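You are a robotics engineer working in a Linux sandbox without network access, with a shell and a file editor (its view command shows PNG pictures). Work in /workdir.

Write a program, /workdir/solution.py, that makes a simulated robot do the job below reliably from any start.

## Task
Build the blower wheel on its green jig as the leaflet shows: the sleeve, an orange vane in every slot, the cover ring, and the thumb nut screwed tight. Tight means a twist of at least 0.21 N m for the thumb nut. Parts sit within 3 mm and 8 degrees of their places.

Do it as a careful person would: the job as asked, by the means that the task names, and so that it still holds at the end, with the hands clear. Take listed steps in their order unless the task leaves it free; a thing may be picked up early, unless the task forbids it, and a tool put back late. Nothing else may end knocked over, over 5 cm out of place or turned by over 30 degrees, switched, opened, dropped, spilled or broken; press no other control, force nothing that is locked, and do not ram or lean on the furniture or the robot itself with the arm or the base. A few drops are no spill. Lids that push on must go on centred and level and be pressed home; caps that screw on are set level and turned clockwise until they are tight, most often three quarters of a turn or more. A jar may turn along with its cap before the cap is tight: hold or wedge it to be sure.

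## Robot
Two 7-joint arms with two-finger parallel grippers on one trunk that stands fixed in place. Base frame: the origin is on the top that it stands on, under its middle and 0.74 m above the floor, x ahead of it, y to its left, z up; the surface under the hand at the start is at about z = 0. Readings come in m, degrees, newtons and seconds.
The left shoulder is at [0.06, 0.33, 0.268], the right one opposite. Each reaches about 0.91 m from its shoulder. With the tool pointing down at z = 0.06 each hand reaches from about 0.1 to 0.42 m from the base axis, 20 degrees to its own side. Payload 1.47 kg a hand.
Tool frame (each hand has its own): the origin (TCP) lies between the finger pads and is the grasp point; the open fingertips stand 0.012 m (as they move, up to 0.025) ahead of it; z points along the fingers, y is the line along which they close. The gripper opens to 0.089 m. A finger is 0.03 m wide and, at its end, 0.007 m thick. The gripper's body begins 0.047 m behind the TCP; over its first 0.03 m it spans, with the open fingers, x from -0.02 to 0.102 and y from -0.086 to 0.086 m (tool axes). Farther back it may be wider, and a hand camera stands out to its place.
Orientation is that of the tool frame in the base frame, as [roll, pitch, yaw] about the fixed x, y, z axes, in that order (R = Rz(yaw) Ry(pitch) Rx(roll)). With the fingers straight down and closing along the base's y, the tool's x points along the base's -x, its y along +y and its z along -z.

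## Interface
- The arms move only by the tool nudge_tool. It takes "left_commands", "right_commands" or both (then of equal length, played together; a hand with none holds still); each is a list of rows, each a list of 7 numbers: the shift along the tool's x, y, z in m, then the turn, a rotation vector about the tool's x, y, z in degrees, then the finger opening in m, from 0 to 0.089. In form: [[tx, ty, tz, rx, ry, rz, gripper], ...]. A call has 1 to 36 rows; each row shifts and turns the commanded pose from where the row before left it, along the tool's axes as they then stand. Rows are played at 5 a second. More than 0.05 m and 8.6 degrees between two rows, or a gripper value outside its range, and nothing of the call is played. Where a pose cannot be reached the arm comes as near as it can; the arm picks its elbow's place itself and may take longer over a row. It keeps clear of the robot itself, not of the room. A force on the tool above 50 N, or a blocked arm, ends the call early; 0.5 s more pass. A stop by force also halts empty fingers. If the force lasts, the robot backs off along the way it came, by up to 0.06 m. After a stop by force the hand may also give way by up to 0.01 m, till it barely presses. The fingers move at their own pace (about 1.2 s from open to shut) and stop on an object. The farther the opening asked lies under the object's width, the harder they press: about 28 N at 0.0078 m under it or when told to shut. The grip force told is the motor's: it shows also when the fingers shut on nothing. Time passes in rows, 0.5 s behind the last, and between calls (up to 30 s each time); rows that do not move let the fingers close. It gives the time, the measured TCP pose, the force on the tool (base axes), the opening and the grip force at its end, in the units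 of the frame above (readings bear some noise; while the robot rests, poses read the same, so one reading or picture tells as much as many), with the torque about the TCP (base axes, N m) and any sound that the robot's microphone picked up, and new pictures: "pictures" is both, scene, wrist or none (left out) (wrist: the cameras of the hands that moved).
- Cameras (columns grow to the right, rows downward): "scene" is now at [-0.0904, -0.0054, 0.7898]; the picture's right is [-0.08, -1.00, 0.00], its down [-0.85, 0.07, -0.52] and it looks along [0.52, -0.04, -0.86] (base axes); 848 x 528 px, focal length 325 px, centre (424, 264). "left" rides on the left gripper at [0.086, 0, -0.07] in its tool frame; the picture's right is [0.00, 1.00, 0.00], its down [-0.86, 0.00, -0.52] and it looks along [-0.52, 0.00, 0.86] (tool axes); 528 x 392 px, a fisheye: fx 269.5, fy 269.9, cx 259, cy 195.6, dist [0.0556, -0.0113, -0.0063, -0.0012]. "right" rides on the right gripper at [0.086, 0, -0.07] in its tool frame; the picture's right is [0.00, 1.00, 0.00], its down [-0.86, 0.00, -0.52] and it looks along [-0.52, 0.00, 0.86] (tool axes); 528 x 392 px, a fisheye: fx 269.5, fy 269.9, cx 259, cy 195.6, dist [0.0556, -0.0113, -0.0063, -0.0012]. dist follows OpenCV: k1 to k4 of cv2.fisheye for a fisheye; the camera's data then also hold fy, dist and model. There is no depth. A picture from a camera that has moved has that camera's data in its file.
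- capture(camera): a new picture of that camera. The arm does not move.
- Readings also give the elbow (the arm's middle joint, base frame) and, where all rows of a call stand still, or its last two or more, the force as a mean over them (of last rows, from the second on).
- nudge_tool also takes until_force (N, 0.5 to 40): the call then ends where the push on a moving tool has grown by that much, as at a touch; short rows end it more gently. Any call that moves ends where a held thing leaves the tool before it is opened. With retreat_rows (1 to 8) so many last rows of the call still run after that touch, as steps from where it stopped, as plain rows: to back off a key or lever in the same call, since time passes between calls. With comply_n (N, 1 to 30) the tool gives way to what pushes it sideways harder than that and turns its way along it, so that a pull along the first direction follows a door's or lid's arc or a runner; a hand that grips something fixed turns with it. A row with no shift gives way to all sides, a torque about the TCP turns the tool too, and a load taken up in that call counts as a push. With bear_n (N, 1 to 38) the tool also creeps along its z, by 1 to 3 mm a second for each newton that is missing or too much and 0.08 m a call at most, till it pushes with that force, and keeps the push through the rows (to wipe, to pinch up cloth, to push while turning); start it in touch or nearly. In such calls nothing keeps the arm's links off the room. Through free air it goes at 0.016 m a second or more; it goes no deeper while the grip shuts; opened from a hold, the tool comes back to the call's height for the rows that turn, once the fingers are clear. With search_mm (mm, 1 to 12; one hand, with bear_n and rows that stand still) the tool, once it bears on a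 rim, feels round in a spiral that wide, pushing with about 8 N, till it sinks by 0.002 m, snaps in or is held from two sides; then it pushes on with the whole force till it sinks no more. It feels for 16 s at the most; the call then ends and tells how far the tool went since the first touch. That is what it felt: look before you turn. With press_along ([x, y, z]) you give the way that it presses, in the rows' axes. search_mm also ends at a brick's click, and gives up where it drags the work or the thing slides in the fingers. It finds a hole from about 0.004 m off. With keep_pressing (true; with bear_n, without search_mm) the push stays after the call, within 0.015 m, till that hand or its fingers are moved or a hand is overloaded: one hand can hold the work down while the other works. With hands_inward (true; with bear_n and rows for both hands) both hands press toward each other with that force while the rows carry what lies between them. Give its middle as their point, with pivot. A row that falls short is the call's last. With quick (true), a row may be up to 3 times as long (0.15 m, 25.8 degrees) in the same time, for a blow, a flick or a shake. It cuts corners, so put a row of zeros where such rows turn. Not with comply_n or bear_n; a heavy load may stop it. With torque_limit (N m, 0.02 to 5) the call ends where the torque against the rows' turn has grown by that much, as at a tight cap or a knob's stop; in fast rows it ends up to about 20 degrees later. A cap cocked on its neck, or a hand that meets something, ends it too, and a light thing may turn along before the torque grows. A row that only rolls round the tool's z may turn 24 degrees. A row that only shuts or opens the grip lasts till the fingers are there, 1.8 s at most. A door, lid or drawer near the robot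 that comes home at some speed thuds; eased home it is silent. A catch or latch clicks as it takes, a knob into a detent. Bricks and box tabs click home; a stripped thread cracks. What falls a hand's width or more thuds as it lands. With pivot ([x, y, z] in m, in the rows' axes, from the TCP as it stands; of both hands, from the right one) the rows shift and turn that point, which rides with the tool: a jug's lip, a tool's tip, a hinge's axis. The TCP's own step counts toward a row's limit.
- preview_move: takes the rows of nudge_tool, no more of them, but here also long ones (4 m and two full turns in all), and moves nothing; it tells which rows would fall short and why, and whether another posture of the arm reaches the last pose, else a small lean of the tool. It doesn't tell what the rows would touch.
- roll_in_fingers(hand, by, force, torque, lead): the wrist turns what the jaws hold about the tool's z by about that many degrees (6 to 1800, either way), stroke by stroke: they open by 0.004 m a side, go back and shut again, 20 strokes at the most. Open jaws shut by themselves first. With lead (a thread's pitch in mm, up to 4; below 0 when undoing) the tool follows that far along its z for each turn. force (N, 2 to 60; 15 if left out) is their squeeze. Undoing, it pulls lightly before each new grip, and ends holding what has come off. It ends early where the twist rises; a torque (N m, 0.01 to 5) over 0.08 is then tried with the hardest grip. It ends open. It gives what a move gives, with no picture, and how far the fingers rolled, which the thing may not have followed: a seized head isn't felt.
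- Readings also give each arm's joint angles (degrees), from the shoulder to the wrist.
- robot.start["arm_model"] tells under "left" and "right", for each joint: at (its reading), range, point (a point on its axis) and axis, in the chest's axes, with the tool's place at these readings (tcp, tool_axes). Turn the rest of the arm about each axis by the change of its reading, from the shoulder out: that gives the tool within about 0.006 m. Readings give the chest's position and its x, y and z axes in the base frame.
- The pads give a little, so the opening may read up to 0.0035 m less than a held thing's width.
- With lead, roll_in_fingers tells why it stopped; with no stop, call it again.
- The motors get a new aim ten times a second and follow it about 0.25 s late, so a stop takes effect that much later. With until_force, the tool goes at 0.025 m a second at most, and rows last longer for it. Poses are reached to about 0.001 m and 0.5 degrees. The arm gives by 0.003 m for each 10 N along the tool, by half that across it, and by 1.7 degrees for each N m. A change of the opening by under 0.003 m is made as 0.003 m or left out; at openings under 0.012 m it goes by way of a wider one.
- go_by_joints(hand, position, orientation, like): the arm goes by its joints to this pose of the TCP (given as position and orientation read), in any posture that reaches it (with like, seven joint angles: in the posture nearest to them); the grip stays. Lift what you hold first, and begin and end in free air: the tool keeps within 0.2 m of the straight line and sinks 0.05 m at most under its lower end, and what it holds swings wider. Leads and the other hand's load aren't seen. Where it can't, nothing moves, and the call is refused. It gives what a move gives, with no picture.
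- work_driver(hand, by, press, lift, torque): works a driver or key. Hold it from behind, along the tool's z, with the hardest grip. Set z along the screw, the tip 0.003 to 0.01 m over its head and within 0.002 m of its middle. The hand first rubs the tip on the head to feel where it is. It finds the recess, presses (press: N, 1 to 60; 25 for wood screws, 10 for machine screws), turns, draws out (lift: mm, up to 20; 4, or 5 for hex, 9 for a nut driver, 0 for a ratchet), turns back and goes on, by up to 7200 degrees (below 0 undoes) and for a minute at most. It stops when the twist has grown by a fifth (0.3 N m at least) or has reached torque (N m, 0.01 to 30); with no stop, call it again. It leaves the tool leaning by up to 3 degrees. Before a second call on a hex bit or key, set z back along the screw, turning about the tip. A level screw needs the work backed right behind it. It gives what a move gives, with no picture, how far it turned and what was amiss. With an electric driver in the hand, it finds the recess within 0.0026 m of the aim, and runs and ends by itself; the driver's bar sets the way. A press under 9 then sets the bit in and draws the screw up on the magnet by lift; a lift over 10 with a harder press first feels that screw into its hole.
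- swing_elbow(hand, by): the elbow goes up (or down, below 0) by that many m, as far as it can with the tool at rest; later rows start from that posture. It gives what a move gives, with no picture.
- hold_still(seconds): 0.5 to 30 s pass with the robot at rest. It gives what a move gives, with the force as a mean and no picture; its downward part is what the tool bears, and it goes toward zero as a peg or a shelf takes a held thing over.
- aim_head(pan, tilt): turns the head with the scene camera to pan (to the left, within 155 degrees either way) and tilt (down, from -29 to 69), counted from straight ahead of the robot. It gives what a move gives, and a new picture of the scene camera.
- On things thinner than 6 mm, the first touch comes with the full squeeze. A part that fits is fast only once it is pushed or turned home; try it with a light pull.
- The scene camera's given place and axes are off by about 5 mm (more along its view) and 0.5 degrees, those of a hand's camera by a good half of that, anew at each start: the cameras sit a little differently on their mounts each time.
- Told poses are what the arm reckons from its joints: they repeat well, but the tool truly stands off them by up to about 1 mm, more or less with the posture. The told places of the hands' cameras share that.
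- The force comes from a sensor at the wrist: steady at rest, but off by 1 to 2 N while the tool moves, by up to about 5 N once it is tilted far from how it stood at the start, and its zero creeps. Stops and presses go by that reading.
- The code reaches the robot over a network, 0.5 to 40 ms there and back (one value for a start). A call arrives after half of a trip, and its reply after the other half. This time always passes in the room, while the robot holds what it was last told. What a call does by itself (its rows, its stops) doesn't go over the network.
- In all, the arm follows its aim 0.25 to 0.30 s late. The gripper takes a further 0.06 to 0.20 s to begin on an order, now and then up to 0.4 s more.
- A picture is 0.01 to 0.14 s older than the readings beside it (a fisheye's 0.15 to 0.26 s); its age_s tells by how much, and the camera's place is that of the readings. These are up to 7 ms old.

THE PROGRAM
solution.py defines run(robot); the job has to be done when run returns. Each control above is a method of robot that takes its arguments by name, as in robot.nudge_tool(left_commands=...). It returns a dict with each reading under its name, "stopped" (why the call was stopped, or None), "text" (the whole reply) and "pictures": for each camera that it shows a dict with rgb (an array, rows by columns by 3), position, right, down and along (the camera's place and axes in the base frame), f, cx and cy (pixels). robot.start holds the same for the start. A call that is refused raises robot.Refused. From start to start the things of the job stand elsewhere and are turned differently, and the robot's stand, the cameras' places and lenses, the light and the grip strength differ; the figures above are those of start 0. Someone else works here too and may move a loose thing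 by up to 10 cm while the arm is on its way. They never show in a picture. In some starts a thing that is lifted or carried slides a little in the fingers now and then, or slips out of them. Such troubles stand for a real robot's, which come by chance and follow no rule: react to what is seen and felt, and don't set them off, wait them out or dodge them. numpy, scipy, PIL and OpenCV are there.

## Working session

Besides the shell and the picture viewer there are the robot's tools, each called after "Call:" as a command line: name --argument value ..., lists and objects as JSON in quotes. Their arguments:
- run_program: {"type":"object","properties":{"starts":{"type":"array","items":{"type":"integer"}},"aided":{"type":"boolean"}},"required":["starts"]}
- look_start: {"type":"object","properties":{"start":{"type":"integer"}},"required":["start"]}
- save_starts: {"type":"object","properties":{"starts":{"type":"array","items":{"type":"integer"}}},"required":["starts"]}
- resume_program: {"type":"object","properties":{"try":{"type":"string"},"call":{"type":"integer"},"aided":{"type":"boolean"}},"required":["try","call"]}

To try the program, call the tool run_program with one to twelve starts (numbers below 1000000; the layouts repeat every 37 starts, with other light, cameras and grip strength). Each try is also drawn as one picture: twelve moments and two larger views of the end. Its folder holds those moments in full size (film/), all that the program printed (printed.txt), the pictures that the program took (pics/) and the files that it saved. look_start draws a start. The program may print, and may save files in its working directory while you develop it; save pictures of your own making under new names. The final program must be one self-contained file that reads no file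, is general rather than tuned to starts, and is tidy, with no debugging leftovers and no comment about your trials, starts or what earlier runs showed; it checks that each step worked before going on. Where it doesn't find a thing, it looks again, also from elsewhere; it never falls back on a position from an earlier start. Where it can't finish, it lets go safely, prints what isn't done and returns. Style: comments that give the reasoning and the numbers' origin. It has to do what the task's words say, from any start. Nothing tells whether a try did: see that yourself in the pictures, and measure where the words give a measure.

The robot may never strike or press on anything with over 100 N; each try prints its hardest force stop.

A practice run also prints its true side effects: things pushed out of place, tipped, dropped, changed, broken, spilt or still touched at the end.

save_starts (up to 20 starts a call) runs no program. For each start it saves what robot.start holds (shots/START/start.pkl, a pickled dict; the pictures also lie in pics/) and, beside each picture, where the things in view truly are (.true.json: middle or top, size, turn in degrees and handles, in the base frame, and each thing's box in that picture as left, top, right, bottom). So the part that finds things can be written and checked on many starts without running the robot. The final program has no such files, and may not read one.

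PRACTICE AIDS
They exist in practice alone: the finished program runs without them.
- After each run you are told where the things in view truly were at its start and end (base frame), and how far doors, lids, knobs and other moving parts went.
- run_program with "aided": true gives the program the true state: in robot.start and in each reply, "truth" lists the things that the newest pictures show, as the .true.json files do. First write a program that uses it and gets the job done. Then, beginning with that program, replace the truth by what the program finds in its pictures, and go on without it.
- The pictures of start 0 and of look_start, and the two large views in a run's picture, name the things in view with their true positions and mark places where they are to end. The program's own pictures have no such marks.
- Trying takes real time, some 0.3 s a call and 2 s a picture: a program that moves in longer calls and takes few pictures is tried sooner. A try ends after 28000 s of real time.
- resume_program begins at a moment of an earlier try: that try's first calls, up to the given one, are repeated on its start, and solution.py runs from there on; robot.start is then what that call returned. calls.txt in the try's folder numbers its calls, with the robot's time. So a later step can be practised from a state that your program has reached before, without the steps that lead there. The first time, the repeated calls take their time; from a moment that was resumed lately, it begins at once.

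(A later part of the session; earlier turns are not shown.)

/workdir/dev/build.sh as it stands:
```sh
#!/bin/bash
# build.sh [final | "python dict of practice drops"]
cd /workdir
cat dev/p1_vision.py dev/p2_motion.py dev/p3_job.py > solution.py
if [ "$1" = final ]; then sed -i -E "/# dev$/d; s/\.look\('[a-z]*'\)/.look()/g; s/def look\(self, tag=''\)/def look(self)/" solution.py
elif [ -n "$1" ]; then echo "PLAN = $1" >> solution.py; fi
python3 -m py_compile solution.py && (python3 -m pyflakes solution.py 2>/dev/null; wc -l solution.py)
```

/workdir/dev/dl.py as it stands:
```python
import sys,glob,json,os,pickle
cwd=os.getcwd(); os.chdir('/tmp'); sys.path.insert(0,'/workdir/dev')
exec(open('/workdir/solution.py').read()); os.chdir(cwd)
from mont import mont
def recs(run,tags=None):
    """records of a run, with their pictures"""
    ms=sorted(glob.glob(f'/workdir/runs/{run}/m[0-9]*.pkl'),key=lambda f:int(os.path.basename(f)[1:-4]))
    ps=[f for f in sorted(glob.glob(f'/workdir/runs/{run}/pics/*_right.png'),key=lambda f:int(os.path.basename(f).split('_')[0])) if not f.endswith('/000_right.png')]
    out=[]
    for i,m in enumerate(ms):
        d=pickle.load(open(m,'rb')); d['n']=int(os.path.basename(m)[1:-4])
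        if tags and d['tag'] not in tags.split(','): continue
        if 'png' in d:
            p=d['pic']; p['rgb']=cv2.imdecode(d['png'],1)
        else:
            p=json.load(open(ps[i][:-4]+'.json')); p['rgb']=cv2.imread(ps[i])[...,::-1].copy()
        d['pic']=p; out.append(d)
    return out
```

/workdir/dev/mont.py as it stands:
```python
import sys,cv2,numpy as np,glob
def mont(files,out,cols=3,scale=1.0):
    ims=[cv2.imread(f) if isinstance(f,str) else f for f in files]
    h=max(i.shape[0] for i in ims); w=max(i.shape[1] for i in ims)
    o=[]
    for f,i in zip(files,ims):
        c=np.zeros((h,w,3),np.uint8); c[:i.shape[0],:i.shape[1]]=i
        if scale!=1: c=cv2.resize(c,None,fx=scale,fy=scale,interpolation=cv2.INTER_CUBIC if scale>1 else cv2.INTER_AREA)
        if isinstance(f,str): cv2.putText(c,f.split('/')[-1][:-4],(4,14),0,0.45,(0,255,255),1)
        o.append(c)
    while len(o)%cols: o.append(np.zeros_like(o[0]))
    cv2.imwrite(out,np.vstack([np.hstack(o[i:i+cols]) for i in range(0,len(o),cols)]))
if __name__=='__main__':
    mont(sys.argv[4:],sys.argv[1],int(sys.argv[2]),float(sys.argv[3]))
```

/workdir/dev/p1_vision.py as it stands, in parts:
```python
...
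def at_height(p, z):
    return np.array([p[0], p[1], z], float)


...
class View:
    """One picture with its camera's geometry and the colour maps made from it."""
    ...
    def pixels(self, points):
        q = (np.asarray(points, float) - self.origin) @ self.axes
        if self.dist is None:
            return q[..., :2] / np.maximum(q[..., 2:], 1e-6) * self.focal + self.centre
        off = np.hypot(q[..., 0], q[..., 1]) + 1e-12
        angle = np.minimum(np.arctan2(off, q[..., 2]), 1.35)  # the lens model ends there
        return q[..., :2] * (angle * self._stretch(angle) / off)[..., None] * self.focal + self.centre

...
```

```bash
cd /workdir; cat > solution.py <<'E'
import numpy as np
def run(robot):
    out=[]
    def show(t,r):
        T=r.get('truth') or []
        g=lambda n:[round(x['yaw']) for x in T if n in x['name']]
        out.append(f"{t} y{r['right_orientation'][2]:.0f} T{r['right_ft_torque'][2]:.2f} n{g('thumb')}d{g('wheel')}"+('S' if r['stopped'] else ''))
    def mv(rows,**k): return robot.nudge_tool(right_commands=rows,pictures='wrist',**k)
    y=robot.start['right_orientation'][2]; print(y, robot.start['right_opening'],robot.start['right_position'])
    d=((y-44+180)%360-180); mv([[0,0,0,0,0,d/20,0.044]]*20)
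    show('g', mv([[0,0,0,0,0,0,0.0]]*2))
    for i in range(12): show('u', mv([[0,0,0,0,0,-2,0.0]]*3+[[0]*7]*2))
    for i in range(20): show('t', mv([[0,0,0,0,0,2,0.0]]*3+[[0]*7]*2))
    print(' | '.join(out))
E
python3 - <<'E'
import glob,re
for f in sorted(glob.glob('/workdir/runs/0*_start*/calls.txt'))[:1]: print(open(f).read()[:300])
E
```

```text
1 3.3 s nudge_tool
2 7.6 s nudge_tool
3 7.7 s capture
4 8.4 s nudge_tool
5 8.4 s capture
6 9.9 s nudge_tool
7 9.9 s capture
8 10.7 s nudge_tool
9 11.4 s nudge_tool
10 11.4 s capture
11 12.1 s nudge_tool
12 12.2 s capture
13 12.9 s nudge_tool
14 12.9 s capture
15 13.6 s nudge_tool
16 14.4 s nudge_too
```

Call:
resume_program --try "033_start26" --call 546 --aided true

```text
start 26: the program ran to its end; ended at 1702 s after 34 calls; force stops 0; side effects: bw nut is still touched; picture: runs/035_start26/film.png
truly, at the start (base frame, m): orange vane middle [0.234, -0.263, 0.027], turned 0.0 degrees; orange vane middle [0.234, -0.301, 0.027], turned 0.0 degrees; orange vane middle [0.234, -0.339, 0.027], turned 0.0 degrees; orange vane middle [0.234, -0.377, 0.027], turned 0.0 degrees; orange vane middle [0.29, -0.263, 0.027], turned 0.0 degrees; orange vane middle [0.29, -0.301, 0.027], turned 0.0 degrees; orange vane middle [0.29, -0.339, 0.027], turned 0.0 degrees; orange vane middle [0.29, -0.377, 0.027], turned 0.0 degrees; orange vane middle [0.346, -0.263, 0.027], turned 0.0 degrees; orange vane middle [0.346, -0.301, 0.027], turned 0.0 degrees; orange vane middle [0.346, -0.339, 0.027], turned 0.0 degrees; orange vane middle [0.346, -0.377, 0.027], turned 0.0 degrees; spacer sleeve middle [0.417, -0.31, 0.021], turned -24.0 degrees; cover ring middle [0.268, 0.072, 0.009], turned 74.0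 degrees; thumb nut middle [0.409, 0.092, 0.007], turned -60.0 degrees; leaflet middle [0.569, -0.125, 0.133], turned -90.0 degrees
truly, at the end (base frame, m): orange vane middle [0.272, -0.183, 0.046], turned -58.0 degrees; orange vane middle [0.278, -0.067, 0.046], turned 122.0 degrees; orange vane middle [0.307, -0.077, 0.046], turned 92.0 degrees; orange vane middle [0.227, -0.093, 0.046], turned 2.0 degrees; orange vane middle [0.327, -0.099, 0.046], turned 62.0 degrees; orange vane middle [0.323, -0.157, 0.046], turned 2.0 degrees; orange vane middle [0.301, -0.177, 0.046], turned -28.0 degrees; orange vane middle [0.333, -0.128, 0.046], turned 32.0 degrees; orange vane middle [0.243, -0.173, 0.046], turned 92.0 degrees; orange vane middle [0.249, -0.073, 0.046], turned -28.0 degrees; orange vane middle [0.223, -0.151, 0.046], turned 62.0 degrees; spacer sleeve middle [0.275, -0.125, 0.046], turned 18.0 degrees; cover ring middle [0.275, -0.125, 0.076], turned 32.0 degrees; thumb nut middle [0.275, -0.125, 0.091], turned 86.0 degrees; wheel disc middle [0.275, -0.125, 0.053], turned -93.0 degrees; leaflet middle [0.569, -0.125, 0.133], turned -90.0 degrees
-20.5 0.0432 [0.2749, -0.1251, 0.1089]
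g y44 T0.01 n[87]d[-92] | u y50 T-0.28 n[92]d[-87] | u y56 T-0.21 n[92]d[-87] | u y62 T-0.16 n[92]d[-87] | u y68 T-0.11 n[92]d[-87] | u y74 T-0.05 n[92]d[-87] | u y80 T-0.26 n[93]d[-87] | u y86 T-0.21 n[93]d[-87] | u y92 T-0.19 n[93]d[-87] | u y98 T-0.10 n[93]d[-87] | u y104 T-0.05 n[93]d[-87] | u y110 T-0.23 n[94]d[-87] | u y116 T-0.20 n[94]d[-87] | t y110 T-0.01 n[89]d[-92] | t y105 T0.15 n[88]d[-93] | t y99 T0.26 n[88]d[-93] | t y92 T0.16 n[88]d[-93] | t y87 T0.14 n[88]d[-93] | t y80 T0.08 n[88]d[-93] | t y74 T0.14 n[88]d[-93] | t y68 T0.21 n[87]d[-93] | t y63 T0.19 n[87]d[-93] | t y57 T0.14 n[87]d[-93] | t y50 T0.07 n[87]d[-93] | t y44 T0.11 n[87]d[-93] | t y39 T0.21 n[87]d[-93] | t y33 T0.18 n[87]d[-93] | t y27 T0.14 n[87]d[-93] | t y21 T0.08 n[87]d[-93] | t y14 T0.10 n[87]d[-93] | t y9 T0.25 n[87]d[-93] | t y2 T0.19 n[87]d[-93] | t y-4 T0.16 n[86]d[-93]
```

```bash
cd /workdir; python3 - <<'E'
import sys; sys.path.insert(0,'/workdir/dev')
import subprocess; subprocess.run('dev/build.sh',stdout=subprocess.DEVNULL)
from dl import *
ims=[]
for run,tag,i in (('032_start26','end',0),('033_start30','end',0),('033_start32','end',0),('033_start29','end',0),('033_start31','end',0),('017_start19','end',0)):
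    d=recs(run,tag)[i]; v=View(d['pic'],d['mount']); u=v.pixels(at_height(d['disc'],0.06))
    ims.append(cv2.resize(cv2.getRectSubPix(d['pic']['rgb'][...,::-1].copy(),(260,260),(float(u[0]),float(u[1]))),None,fx=1.4,fy=1.4,interpolation=cv2.INTER_CUBIC))
mont(ims,'/tmp/m.png',3)
E
```

```text
(no output)
```

View /tmp/m.png

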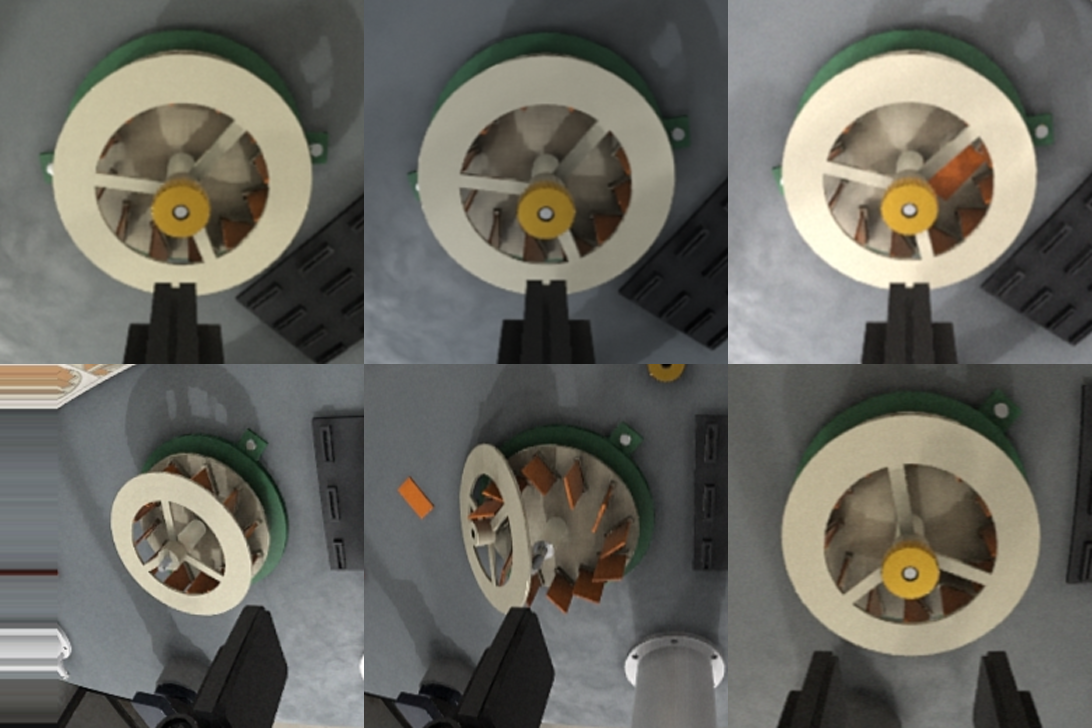

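```bash
cd /workdir && cat dev/build.sh && wc -l dev/p*.py && cat dev/p3_job.py | sed -n 1,420p
```

```text
#!/bin/bash
# build.sh [final | "python dict of practice drops"]
cd /workdir
cat dev/p1_vision.py dev/p2_motion.py dev/p3_job.py > solution.py
if [ "$1" = final ]; then sed -i -E "/# dev$/d; s/\.look\('[a-z]*'\)/.look()/g; s/def look\(self, tag=''\)/def look(self)/" solution.py
elif [ -n "$1" ]; then echo "PLAN = $1" >> solution.py; fi
python3 -m py_compile solution.py && (python3 -m pyflakes solution.py 2>/dev/null; wc -l solution.py)
   477 dev/p1_v2.py
   658 dev/p1_vision.py
   162 dev/p2_motion.py
   805 dev/p3_job.py
   318 dev/p3_job_v1.py
   408 dev/p3_job_v2.py
   705 dev/p3_job_v3.py
  3533 total


# ------------------------------------------------------------------ keeping clear

# A finger's thickness at several places along the tool's z; the last ones are its links.
FINGER = np.array([(0.007, TIP), (0.010, 0.005), (0.018, -0.020), (0.034, -0.036), (0.042, -0.050)])


def hand_outline(opening, step=0.015):
    """Points on the gripper in its tool frame: fingers, their links, palm, camera and wrist."""
    across = np.arange(-0.015, 0.0151, step)
    profile = [p for a, b in zip(FINGER, FINGER[1:]) for p in np.linspace(a, b, int(np.linalg.norm(b - a) / step) + 2)]
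    points = [(x, side * (opening / 2 + share * y), z) for x in across for side in (-1, 1) for y, z in profile for share in (0, 0.5, 1)]
    points += [(x, y, z) for x in np.arange(0.102, -0.02, -step) for y in across * 5 / 3 for z in (-0.047, -0.09)]
    points += [(*(0.055 * heading(a)[:2]), z) for a in range(0, 360, 30) for z in (-0.08, -0.14, -0.20, -0.27)]
    return np.array(points)


def lifted(pose):
    """The pose raised to travel height; less beside the shoulder, where the wrist would meet the upper arm."""
    return pose.at(max(pose.place[2], np.interp(apart(pose.place, SHOULDER), (0.11, 0.15), (0.115, TRAVEL))))


def leaflet_gap(points, leaflet):
    foot, direction = leaflet
    back, left = (points - foot) @ heading(direction), (points - foot) @ heading(direction + 90)
    front = (points[..., 2] * LEAFLET_RUN - back * LEAFLET_HEIGHT) / np.hypot(LEAFLET_RUN, LEAFLET_HEIGHT)
    # The next kit's leaflet goes on where this one ends on the left.
    return np.max([front, -left - LEAFLET_WIDTH / 2, points[..., 2] - LEAFLET_HEIGHT], axis=0)


class Relief:
    """A height map round one place, fine enough to fit fingertips in between things."""
    STEP, REACH = 0.001, 0.18

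    def __init__(self, place, posts, boxes, views):
        grid = level_grid(square(place, self.REACH), 0.0, self.STEP)
        self.corner = grid[0, 0, :2]
        # The jig's lugs are known only by their colour.
        height = 0.006 * np.median([view.sample(view.green, grid + 0.006 * UP) for view in views], axis=0).round()
        for middle, radius, top in posts:
            height = np.maximum(height, top * (np.linalg.norm(grid[..., :2] - middle[:2], axis=-1) < radius))
        for box in boxes:
            inside = (abs((grid - box.middle) @ box.axes[:, :2]) < box.half[:2]).all(-1)
            height = np.maximum(height, (box.middle[2] + box.half[2]) * inside)
        self.maps = {spare: cv2.dilate(np.float32(height), cv2.getStructuringElement(cv2.MORPH_ELLIPSE, (2 * spare + 1,) * 2))
                     for spare in (0, 1, 2, 4)}

    def sunk(self, points, spare=0):
        """How deep the lowest of the points lies in things that are made wider by so many mm."""
        cells = np.clip(np.rint((points[..., :2] - self.corner) / self.STEP).astype(int), 0, min(self.maps[0].shape) - 1)
        return (self.maps[spare][cells[..., 0], cells[..., 1]] - points[..., 2]).max(-1)


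def pad_contact(faces, pose):
    """Area in square mm of the smaller of the two patches where the pads would meet these faces."""
    x, _, z = np.moveaxis((faces - pose.place) @ pose.axes, -1, 0)
    return ((abs(x) < 0.015) & (z < TIP)).sum(1).min() / 4


def tip_lag(opening):
    """The fingers swing on links, so their tips stand back as they open (measured by touch)."""
    return np.interp(opening, (0.03, 0.036, 0.045, 0.06), (0.0, 0.0006, 0.0018, 0.004))


@dataclass(frozen=True)
class Turnover:
    """How a fallen thing is taken so that the left hand can get hold of its free end and turn it."""
    grips: tuple  # the axes of its box along which it can be gripped
    leans: tuple  # of the right hand, toward the free end
    edge: float  # how far the right fingers' edge stands from the thing's middle, toward the free end
    turn: float


# Fingertips that stand flat on the table tend to ride over a 2 mm edge; their corners hold it.
VANE_TURNOVER = Turnover((0, 1, 2), (-15, -24), -0.008, 90.0)
TURNOVERS = {SLEEVE: Turnover((0, 2), (-15, -24), -0.008, 90.0), NUT: Turnover((0,), (0,), 0.004, 180.0)}


@dataclass(frozen=True)
class Pinch:
    """One way to take a fallen thing."""
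    box: Box
    axis: int  # the box's axis along which the fingers close
    lean: float
    pose: Pose
    inward: np.ndarray  # the direction in which the fingers go in
    opening: float
    ready: bool  # whether the left hand can take it over as it is


def plan_pinches(boxes, turnover, relief, failed):
    """Ways to take a thing that is one of these boxes, best first; failed lists the kinds that did not hold."""
    options = []
    backs = np.arange(0.0, 0.02, 0.0005)
    for box, axis, side, lean in product(boxes, turnover.grips, (1, -1), {*turnover.leans, -15, 15, 28, 42}):
        y = side * box.axes[:, axis]
        if abs(y[2]) > 0.65:
            continue
        x = np.cross(UP, y) / np.hypot(y[0], y[1])
        y = y if abs(y[2]) > 0.06 else np.cross(x, UP)  # less of a slope is the picture's error
        inward = np.cross(x, y)
        axes = Rotation.from_rotvec(-np.radians(lean) * y).as_matrix() @ np.column_stack([x, y, inward])
        corner = np.array([0.015 if lean > 0 else -0.015, 0, TIP])  # the fingers' lowest
        base = posed(box.middle + 0.008 * inward - axes @ corner, axes, bearing(box.middle - SHOULDER))
        faces = np.array([box.face(axis, 1), box.face(axis, -1)])
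        for spare, play in ((4, 0.012), (2, 0.008), (1, 0.005)):
            opening = 2 * box.half[axis] + play
            points = np.r_[hand_outline(opening, 0.003), hand_outline(2 * box.half[axis], 0.005)] @ axes.T
            for step in range(-11, 9):
                pose = base.moved((0.003 * step - turnover.edge) * x)
                clear = relief.sunk(pose.place + points - backs[:, None, None] * inward, spare) < 0.0003
                pose = pose.moved(-backs[clear.argmax()] * inward)
                contact = pad_contact(faces, pose) if clear.any() and pose.in_reach else 0
                if contact > 3:
                    ready = abs(box.axes[2, 1]) > 0.995 and axis == 0 and lean in turnover.leans and step == 0
                    cost = (abs(lean) / 60 + abs(y[2]) + abs(pose.winding) / 600 + 20 * abs(0.003 * step - turnover.edge)
                            - min(contact / 20, 1) - spare / 4 - 3 * ready + 2 * failed.count((axis, lean)))
                    options.append((cost, Pinch(box, axis, lean, pose, inward, opening, ready)))
    return [pinch for _, pinch in sorted(options, key=lambda option: option[0])]


# ------------------------------------------------------------------ the job

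LEFT_REST = Pose(np.array([0.25, 0.45, 0.34]), 0.0)  # off the bench, on the left arm's own side
LEFT_ENTRY = Pose(np.array([0.30, 0.20, 0.30]), 0.0)


class Builder:
    def __init__(self, robot):
        self.robot = robot
        self.hand, self.left = Hand(robot, "right"), Hand(robot, "left")
        self.mount = np.zeros(6)
        self.scene = self.disc = self.leaflet = self.rack = None
        self.turn = 0.0
        self.loose = {}  # part: middle of its top, where it was last seen
        self.racked = []  # middles of the feet of the vanes in the rack
        self.filled = []  # numbers of the slots that hold a vane
        self.mounted = []
        self.wheel_top = POCKET_TOP  # height of the wheel's rim so far
        self.refuge = None  # while something is held: the pose at which it can be put down
        self.lost_at = None  # where something that is now missing was last known to be
        self.failed_pinches = []
        self.surveys = 0

    # ---- looking and getting about

    def look(self, tag=''):
        reply = self.robot.capture(camera="right")
        save(reply, self, tag)  # dev
        return View(reply["pictures"]["right"], self.mount)

    def fixtures(self, skip=None):
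        """The round things on the bench, as upright cylinders: (middle, radius, height)."""
        posts = [(SHOULDER, 0.063, 0.015), (SHOULDER, 0.05, 0.4), (np.zeros(3), 0.045, 0.8),
                 (self.disc, 0.086, 0.012), (self.disc, DISC_RADIUS, DISC_TOP), (self.disc, SLEEVE.radius, SPINDLE_TOP)]
        for part, place in self.loose.items():
            if part is not skip:
                posts += [(place, part.radius, part.height)] + [(place, RING_OUTER, RING_PLATE)] * (part is RING)
        return posts

    def posts(self, skip=None):
        """All that stands on the bench, the rack and the wheel roughly taken as cylinders too."""
        return (self.fixtures(skip) + [(self.disc, 0.085, DISC_TOP), (self.disc, DISC_RADIUS, self.wheel_top), (self.disc, 0.015, 0.1)]
                + [(foot, VANE_WIDTH / 2, RACK_FLOOR + VANE_HEIGHT) for foot in self.racked]
                + [(foot, 0.024, RACK_TOP) for foot in rack_feet(self.rack)])

    def vanes(self):
        return ([standing(foot, self.rack[2]) for foot in self.racked]
                + [standing(*slot_pose(self.disc, self.turn, k)) for k in self.filled])

    def relief(self, place, views):
        boxes = [standing(at_height(self.rack, 0), self.rack[2], (*RACK_PLATE, RACK_FLOOR))]
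        boxes += [standing(foot, self.rack[2], (*POCKET, RACK_TOP - RACK_FLOOR)) for foot in rack_feet(self.rack)]
        boxes += [standing(*slot_pose(self.disc, self.turn, k), (*POCKET, POCKET_TOP - DISC_TOP)) for k in range(SLOTS)]
        cover = [(self.disc, RING_OUTER, RING.seat + RING_PLATE)] * (RING in self.mounted)
        return Relief(place, self.fixtures() + cover, boxes + self.vanes(), views)

    def clearance(self, pose, opening, skip=None):
        points = pose.place + hand_outline(opening) @ pose.axes.T
        gaps = [np.maximum(np.linalg.norm(points[:, :2] - middle[:2], axis=1) - radius, points[:, 2] - height).min()
                for middle, radius, height in self.posts(skip)]
        return min(*gaps, leaflet_gap(points, self.leaflet).min())

    def roomy(self, pose):
        """The nearest upright pose where the hand can turn all round, clear of leaflet and shoulder."""
        place = at_height(pose.place, max(pose.place[2], TRAVEL))
        if self.leaflet:
            foot, direction = self.leaflet
            sweep = 0.12 - (place[2] + 0.047) * LEAFLET_RUN / LEAFLET_HEIGHT
            if place[2] < 0.23:
                place = place - heading(direction) * max((place - foot) @ heading(direction) + sweep + 0.02, 0)
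        reach = apart(place, SHOULDER)
        place = at_height(SHOULDER + (place - SHOULDER) * max(0.22 / reach, 1), place[2])
        return Pose(place, pose.yaw)

    def way(self, start, goal, stride=1):
        """Poses that lead up, over and down to the goal."""
        up, over = lifted(start), lifted(goal)
        stops = [up, over]
        if apart(start.place, goal.place) > 0.06 or abs(start.yaw - goal.yaw) > 20:
            stops = [up, self.roomy(up), self.roomy(over), over]
        return [up] + [pose for a, b in zip(stops, stops[1:]) for pose in arc(a, b, stride)] + [goal]

    def travel(self, goal, opening=None, rest=0):
        if opening is not None and self.hand.place[2] < 0.11:
            self.hand.go(lifted(self.hand.pose))  # the fingers spread only once they are clear
        self.hand.go(*self.way(self.hand.pose, goal), opening=opening, rest=rest)

    def can_visit(self, *goals):
        stops = [self.hand.pose, *goals]
        return self.hand.reaches([pose for a, b in zip(stops, stops[1:]) for pose in self.way(a, b, stride=4)])

    def move_left(self, *goals, opening=None):
        stops = [self.left.pose, *goals]
        self.left.go(*(pose for a, b in zip(stops, stops[1:]) for pose in arc(a, b, shoulder=self.left.shoulder)), opening=opening)

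    # ---- finding out where things are

    def survey(self):
        """Three overlapping views of the bench, from above the leaflet's top edge; each time from other places."""
        views, aside = [], (0.0, 0.06, -0.06)[self.surveys % 3]
        self.surveys += 1
        for y in sorted((-0.40, -0.19, 0.03), reverse=bool(self.hand.place[1] > -0.19)):
            self.travel(Pose(np.array([0.35, y + aside, 0.25]), 0.0), WIDE, rest=3)
            views.append(self.look('survey'))
        return views

    def look_round(self, place):
        """Three close views of this place from different sides."""
        views = []
        for side in sorted((-115, 0, 115), reverse=bool(self.hand.pose.winding < 0)):
            pose = self.roomy(Pose(at_height(place, 0), 0.0))
            self.travel(replace(pose, yaw=bearing(pose.place - SHOULDER) + side), WIDE, rest=3)
            views.append(self.look('round'))
        return views

    def make_room(self):
        """The left hand starts over the bench and the right beside it: change that, passing above the leaflet."""
        self.left.go(self.left.pose.moved([-0.03, 0, 0]).at(0.34))
        self.move_left(Pose(np.array([0.34, 0.1, 0.34]), -90.0), LEFT_REST)
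        self.scene = View(self.robot.capture(camera="scene")["pictures"]["scene"])
        start = self.hand.pose.at(0.32)
        self.hand.go(start, *arc(start, Pose(np.array([0.35, -0.40, 0.30]), 0.0)))

    def find_kit(self):
        views = self.survey()
        jigs = [jig for jig in map(spot_jig, views + [self.scene]) if jig is not None]
        if not jigs:
            raise Trouble("the green jig is not to be seen")
        jig = np.median(jigs, axis=0)
        self.leaflet = fit_leaflet([self.scene] + views, jig)
        if self.leaflet is None:
            raise Trouble("the leaflet, which the hand must keep clear of, is not to be seen")

        # Views from all round tell the camera's shift; the far ones tell how it is turned.
        near = []
        for yaw in (-70, 10, 90, 170):
            self.travel(Pose(at_height(jig, 0.14) - 0.025 * heading(yaw), yaw), rest=3)
            near.append(self.look('disc'))
        jig = np.median([jig] + [place for place in map(spot_jig, near) if place is not None], axis=0)
        views = near + views
        self.disc, self.turn, mount, share = fit_disc(views, jig, 0.0, self.mount, calibrate=True)
        log('disc', mm(self.disc), self.turn, mm(mount[:3]), np.degrees(mount[3:]), share)  # dev
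        if share < 0.3:
            raise Trouble("the disc's rim is not seen well enough")
        self.mount = mount
        for view in views:
            view.set_mount(mount)
        self.rack = fit_rack(views, lambda p: (leaflet_gap(p, self.leaflet) > 0.01) & (np.linalg.norm(p - self.disc, axis=-1) > 0.09))
        if self.rack is None:
            raise Trouble("the rack of vanes is not to be seen")
        self.racked = [foot for foot in rack_feet(self.rack) if any(vane_shows(view, foot, self.rack[2]) > 0.8 for view in views)]
        log('rack', mm(self.rack[:2]), self.rack[2], len(self.racked))  # dev
        for part in (RING, NUT, SLEEVE):
            taken = [(self.disc, 0.09)] + [(foot, 0.02) for foot in rack_feet(self.rack)]
            taken += [(place, 0.058 if other is RING else 0.02) for other, place in self.loose.items() if part is SLEEVE]
            spots = self.spots(part, views, taken)
            if spots:
                self.loose[part] = spots[0]

    def on_bench(self, place):
        return apart(place, SHOULDER) > 0.068 and leaflet_gap(at_height(place, 0), self.leaflet) > 0.005

    def spots(self, part, views, taken=()):
        """Places where the part seems to stand, first those that most views agree on; taken lists circles to leave out."""
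        found = []
        for view in views:
            for score, place in spot_part(view, part):
                if self.on_bench(place) and all(apart(place, middle) > radius for middle, radius in taken):
                    place, bore, outline = measure_top(view, part, place)
                    found.append((score + bore * outline, place))
        votes = [(sum(s for s, other in found if apart(place, other) < 0.008), score, place) for score, place in found]
        log(part.name, [(round(v, 2), round(s, 2), *mm(p)[:2].round()) for v, s, p in votes])  # dev
        spots = []
        for total, _, place in sorted(votes, key=lambda vote: vote[:2], reverse=True):
            if total > 0.6 and all(apart(place, other) > 0.02 for other in spots):
                spots.append(place)
        return spots

    def locate(self, part):
        """Where the part was last seen; failing that, search the bench for it and stand it up if it has fallen over."""
        def measure(views, near):
            top = fit_upright(views, part, near)
            log('TRUE', TRUE(self, part.name))  # dev
            if top is not None:
                self.loose[part] = top
                spots.clear()
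                return []
            return fit_lying_sleeve(views, near) if part is SLEEVE else fit_flipped_nut(views, near) if part is NUT else []

        if part not in self.loose:
            views = self.survey()
            spots = self.spots(part, views)[:4]
            if part is SLEEVE:
                spots += [place for _, place in spot_lying_sleeve(views) if self.on_bench(place)][:4]
            if self.lost_at is not None:
                spots.sort(key=lambda spot: apart(spot, self.lost_at))
            log('NOTE spots', [mm(s[:2]).round().tolist() for s in spots])  # dev
            middle = self.turn_up(spots, measure, TURNOVERS.get(part))
            if middle is not None:
                self.stand_aside(part, self.take_from_left(part, middle))
        if part not in self.loose:
            raise Trouble(f"the {part.name} cannot be found or reached")
        self.lost_at = None
        return self.loose[part]

    def sight(self, view, part, near, within):
        """The middle of the part's top if it is still near there; otherwise its place is forgotten."""
        top, bore, outline = measure_top(view, part, near, within)
        log('   sight', part.name, mm(near), mm(top - near), round(bore, 2), round(outline, 2))  # dev
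        if bore > 0.4 and bore + outline > 0.75:
            self.loose[part] = top
            return top
        self.lost_at = self.loose.pop(part)
        return None

    # ---- sleeve, ring and nut

    def plan_pick(self, part, least=0.002):
        """A pose for taking the part, upright if it can be, and a finger opening that leaves the least room; or None."""
        top, options = self.locate(part), []
        for lean, yaw, play in product((0, 8, 14, 20, 26, 32), range(0, 360, 15), (0.02, 0.012)):
            pose = Pose(top, unwound(top, yaw), lean)
            # A leaning fingertip's lower corner must not come nearer to the table.
            pose = pose.moved(-(part.hold - 0.015 * np.sin(np.radians(lean))) * UP - TIP * pose.axes[:, 2])
            room = self.clearance(pose, 2 * part.radius + play, part)
            if pose.in_reach and room > least:
                cost = lean / 10 + abs(pose.winding) / 300 - 100 * min(room, 0.02) - 60 * play
                options.append((cost, pose, 2 * part.radius + play))
        for _, pose, opening in sorted(options, key=lambda option: option[0])[:80]:
            if self.can_visit(pose, self.roomy(pose)):
                return pose, opening
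        return None

    def pick(self, part):
        """Take the part from the table; returns the middle of its top in the tool frame and a spoke's angle to the hand."""
        hand = self.hand
        for _ in range(6):
            plan = self.plan_pick(part)
            if plan is None:
                raise Trouble(f"the {part.name} lies out of reach")
            top, (grasp, opening) = self.loose[part], plan
            self.travel(grasp.moved(0.06 * UP), opening, rest=3)
            view = self.look('hover')
            seen = self.sight(view, part, top, 0.012)
            if seen is None:
                continue
            spoke = spoke_angle(view, at_height(seen, RING_PLATE)) if part is RING else 0.0
            grasp = grasp.moved(seen - top)
            hand.go(grasp.moved(0.05 * UP))
            if hand.lower(grasp, step=0.004) > 0.001:
                continue
            hand.follow([], rest=3)
            if self.sight(self.look('down'), part, seen, 0.004) is None:
                continue
            hand.grip(0.0)
            if abs(hand.opening - 2 * part.radius) > 0.004:
                hand.grip(opening)
                continue
            del self.loose[part]
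            self.refuge = grasp
            held = (seen - hand.felt_place) @ hand.felt_axes
            hand.go(grasp.moved(0.01 * UP), step=0.004)
            DROP['armed'] = DROP['plan'].get(part.name, 0) > 0; DROP['plan'][part.name] = DROP['plan'].get(part.name, 0) - 1  # dev
            return held, spoke - grasp.yaw
        raise Trouble(f"the {part.name} could not be gripped")

    def sink(self, seat, force, slack, search):
        """Lower what is held to its seat, feeling round for the hole if it is caught; returns the way left."""
        hand = self.hand
        left = hand.lower(seat.moved(-0.005 * UP), force, step=0.001) - 0.005
        log('   left', mm(left))  # dev
        if left > slack:
            hand.follow([], rest=2, bear_n=6, search_mm=search, press_along=[float(v) for v in -UP @ hand.axes])
            left = hand.felt_place[2] - seat.place[2]
            log('   searched', mm((hand.felt_place - seat.place) @ seat.axes))  # dev
        return left

    def release(self, play):
        self.hand.grip(self.hand.opening + play)
        self.refuge = None

    def put_down(self, pose):
        """Lower what is held till it touches, at about this pose, and leave it there."""
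        self.travel(pose.moved(0.025 * UP))
        self.hand.lower(pose.moved(-0.015 * UP), 3, step=0.001)
        self.release(0.012)
        self.hand.go(lifted(self.hand.pose))

    def bare_spot(self):
        """The place beside the jig that is farthest from everything else, the shoulder above all."""
        def room(spot):
            return min(leaflet_gap(spot, self.leaflet) - 0.03, apart(spot, SHOULDER) - 0.2,
                       *(apart(spot, middle) - radius for middle, radius, _ in self.posts()))

        return max((at_height(self.disc, 0) + r * heading(a) for r in (0.13, 0.15, 0.17) for a in range(0, 360, 10)), key=room)

    def over_bare_spot(self):
        """A pose from which anything held can be lowered to the table by feel."""
```

```bash
cd /workdir && cat dev/p2_motion.py
```

```text
# ------------------------------------------------------------------ moving

SHOULDER = np.array([0.06, -0.33, 0.0])  # the right arm's foot
WIDE = 0.089  # the gripper's full opening
TIP = 0.025  # fingertips ahead of the TCP at openings up to 0.04
TRAVEL = 0.165  # TCP height at which a held vane or ring clears the spindle
# The elbow folds no further once the wrist is this near the shoulder's axis, so nearer
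# places are reached by leaning the wrist outward. WRIST is its distance from the TCP.
FOLD, WRIST = 0.18, 0.265


DROP = dict(armed=False, plan={}, rng=None)  # dev
class Trouble(Exception):
    """A step did not work out."""


class Dropped(Trouble):
    """What was held has left the fingers."""


@dataclass(frozen=True)
class Pose:
    """A TCP place, the direction in which the camera lies from it, and the wrist's lean that way and sideways.

    The yaw is not wrapped, so that it also tells how far the last joint is wound.
    """
    place: np.ndarray
    yaw: float
    lean: float = 0.0
    roll: float = 0.0

    @property
    def axes(self):
        return Rotation.from_euler("xyz", [180 + self.roll, self.lean, self.yaw], degrees=True).as_matrix()

    @property
    def winding(self):
        """About the last joint's angle, which ends at 175 degrees either way."""
        return bearing(self.place - SHOULDER) - self.yaw

    @property
    def in_reach(self):
        wrist = self.place - WRIST * self.axes[:, 2]
        return apart(wrist, SHOULDER) > FOLD and abs(self.winding) < 155

    def at(self, z):
        return replace(self, place=at_height(self.place, z))

    def moved(self, shift):
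        return replace(self, place=self.place + shift)


def posed(place, axes, about):
    """The pose with these tool axes whose yaw is nearest to the one given."""
    roll, lean, yaw = Rotation.from_matrix(axes).as_euler("xyz", degrees=True)
    return Pose(place, about + wrap(yaw - about), lean, wrap(roll - 180))


def unwound(place, yaw):
    """The same direction, given so that the last joint is wound least."""
    return bearing(place - SHOULDER) + wrap(yaw - bearing(place - SHOULDER))


def arc(start, goal, stride=1, shoulder=SHOULDER):
    """Poses on the way from start to goal that swing round the shoulder, not past it."""
    a, b = (np.array([apart(pose.place, shoulder), bearing(pose.place - shoulder), pose.place[2], pose.yaw, pose.lean, pose.roll])
            for pose in (start, goal))
    count = int(max(abs(b - a) / [0.04, 2.3 / max(a[0], b[0]), 0.04, 7.5, 7.5, 7.5]) / stride) + 1
    return [Pose(shoulder + r * heading(angle) + z * UP, *angles) for r, angle, z, *angles in np.linspace(a, b, count + 1)[1:]]


class Hand:
    """One arm. Rows are steps from the commanded pose, so that pose is kept track of here."""

    def __init__(self, robot, side):
        self.robot, self.side = robot, side
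        self.mirror = 1 if side == "right" else -1  # the left arm and its joints are a mirror image
        self.shoulder = SHOULDER * [1, self.mirror, 1]
        self.settle(robot.start)
        self.asked = min(self.opening, WIDE)

    def take(self, reply):
        def reading(name):
            return np.array(reply[f"{self.side}_{name}"], float)

        self.felt_place = reading("position")
        self.felt_axes = Rotation.from_euler("xyz", reading("orientation"), degrees=True).as_matrix()
        self.force, self.opening = reading("wrist_force"), float(reading("opening"))
        self.last_joint = float(reading("joint angles")[6])
        self.reply, self.torque = reply, reading("ft_torque")  # dev

    def settle(self, reply):
        """After a call that did not end on its last row, go on from where the hand is."""
        self.take(reply)
        self.place, self.axes = self.felt_place, self.felt_axes
        self.pose = posed(self.place, self.axes, bearing(self.place - self.shoulder) - self.mirror * self.last_joint)

    def rows(self, poses, opening, step, turn_step=8.4):
        """Rows through the poses, and the track after each of them."""
        rows, ends, place, axes = [], [], self.place, self.axes
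        for pose in poses:
            turn = Rotation.from_matrix(axes.T @ pose.axes).as_rotvec()
            count = int(max(np.linalg.norm(pose.place - place) / step, np.degrees(np.linalg.norm(turn)) / turn_step)) + 1
            shift = (pose.place - place) / count
            for _ in range(count):
                rows.append([float(v) for v in (*(shift @ axes), *np.degrees(turn / count), opening)])
                place, axes = place + shift, axes @ Rotation.from_rotvec(turn / count).as_matrix()
                ends.append((place, axes, pose))
        return rows, ends

    def reaches(self, poses):
        rows, _ = self.rows(poses, self.asked, step=1.0, turn_step=90)
        text = self.robot.preview_move(**{self.side + "_commands": rows[:36]})["text"]
        self.text = text  # dev
        if "fall short" in text: log('   preview:', len(rows), text[:200].replace('\n', ' '))  # dev
        return "fall short" not in text

    def follow(self, poses, opening=None, rest=0, step=0.045, **options):
        """Go through the poses; returns why the hand stopped on the way, or None."""
        self.asked = self.asked if opening is None else opening
        rows, ends = self.rows(poses, self.asked, step)
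        rows += [[0.0] * 6 + [self.asked]] * rest
        ends += [(self.place, self.axes, self.pose) if not ends else ends[-1]] * rest
        if DROP['armed'] and len(rows) > 8:  # dev
            DROP['armed'] = False; k = min(int(DROP['rng'].choice([0, 1, 1, 2, 2, 3, 4, 5, 6, 7, 8, 10])), len(rows) - 3)  # dev
            rows = [r[:6] + [self.opening + 0.012 if i >= k else r[6]] for i, r in enumerate(rows[:k + 3])]  # dev
            self.settle(self.robot.nudge_tool(right_commands=rows)); self.asked = rows[-1][6]; log('NOTE dev drop', k, mm(self.place))  # dev
            raise Dropped('dev')  # dev
        for first in range(0, len(rows), 36):
            reply = self.robot.nudge_tool(**{self.side + "_commands": rows[first:first + 36]}, **options)
            self.take(reply)
            self.place, self.axes, self.pose = ends[:first + 36][-1]
            miss = self.felt_place - self.place
            log(f"  {CALLS[0]} t={reply['time_s']:.0f} p={mm(self.felt_place)} y={self.pose.yaw:.0f} l={self.pose.lean:.0f} e={mm(miss).round(1)} F={self.force} T={self.torque} op={self.opening} q7={reply[self.side + '_joint angles'][6]}", (reply['stopped'] or '')[:150])  # dev
            free = np.linalg.norm(self.force) < 2.5  # a loaded arm gives, but its commanded pose stays
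            if reply["stopped"] or "bear_n" in options or np.linalg.norm(miss) > (0.006 if free else 0.02):
                self.settle(reply)
                if "left the tool" in (reply["stopped"] or ""):
                    raise Dropped("it slipped out of the fingers")
                return reply["stopped"] or (None if "bear_n" in options else "the arm fell short")
            # Each move ends some 0.3 mm off by chance, so a reading corrects the track only in part.
            if free:
                self.place = self.place + 0.35 * miss
                self.axes = self.axes @ Rotation.from_rotvec(
                    0.35 * Rotation.from_matrix(self.axes.T @ self.felt_axes).as_rotvec()).as_matrix()
        return None

    def go(self, *poses, **options):
        """A move through free air, where any stop is a trouble."""
        stop = self.follow(poses, **options)
        if stop:
            raise Trouble(f"a move was cut short ({stop})")

    def lower(self, pose, force=4.0, step=0.002):
        """Feel the way to the pose; returns how far above it the hand met something."""
        stop = self.follow([pose], step=step, until_force=force)
        return max(self.felt_place[2] - pose.place[2], 0.0) if stop else 0.0

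    def grip(self, opening):
        self.follow([], opening, rest=2)
```

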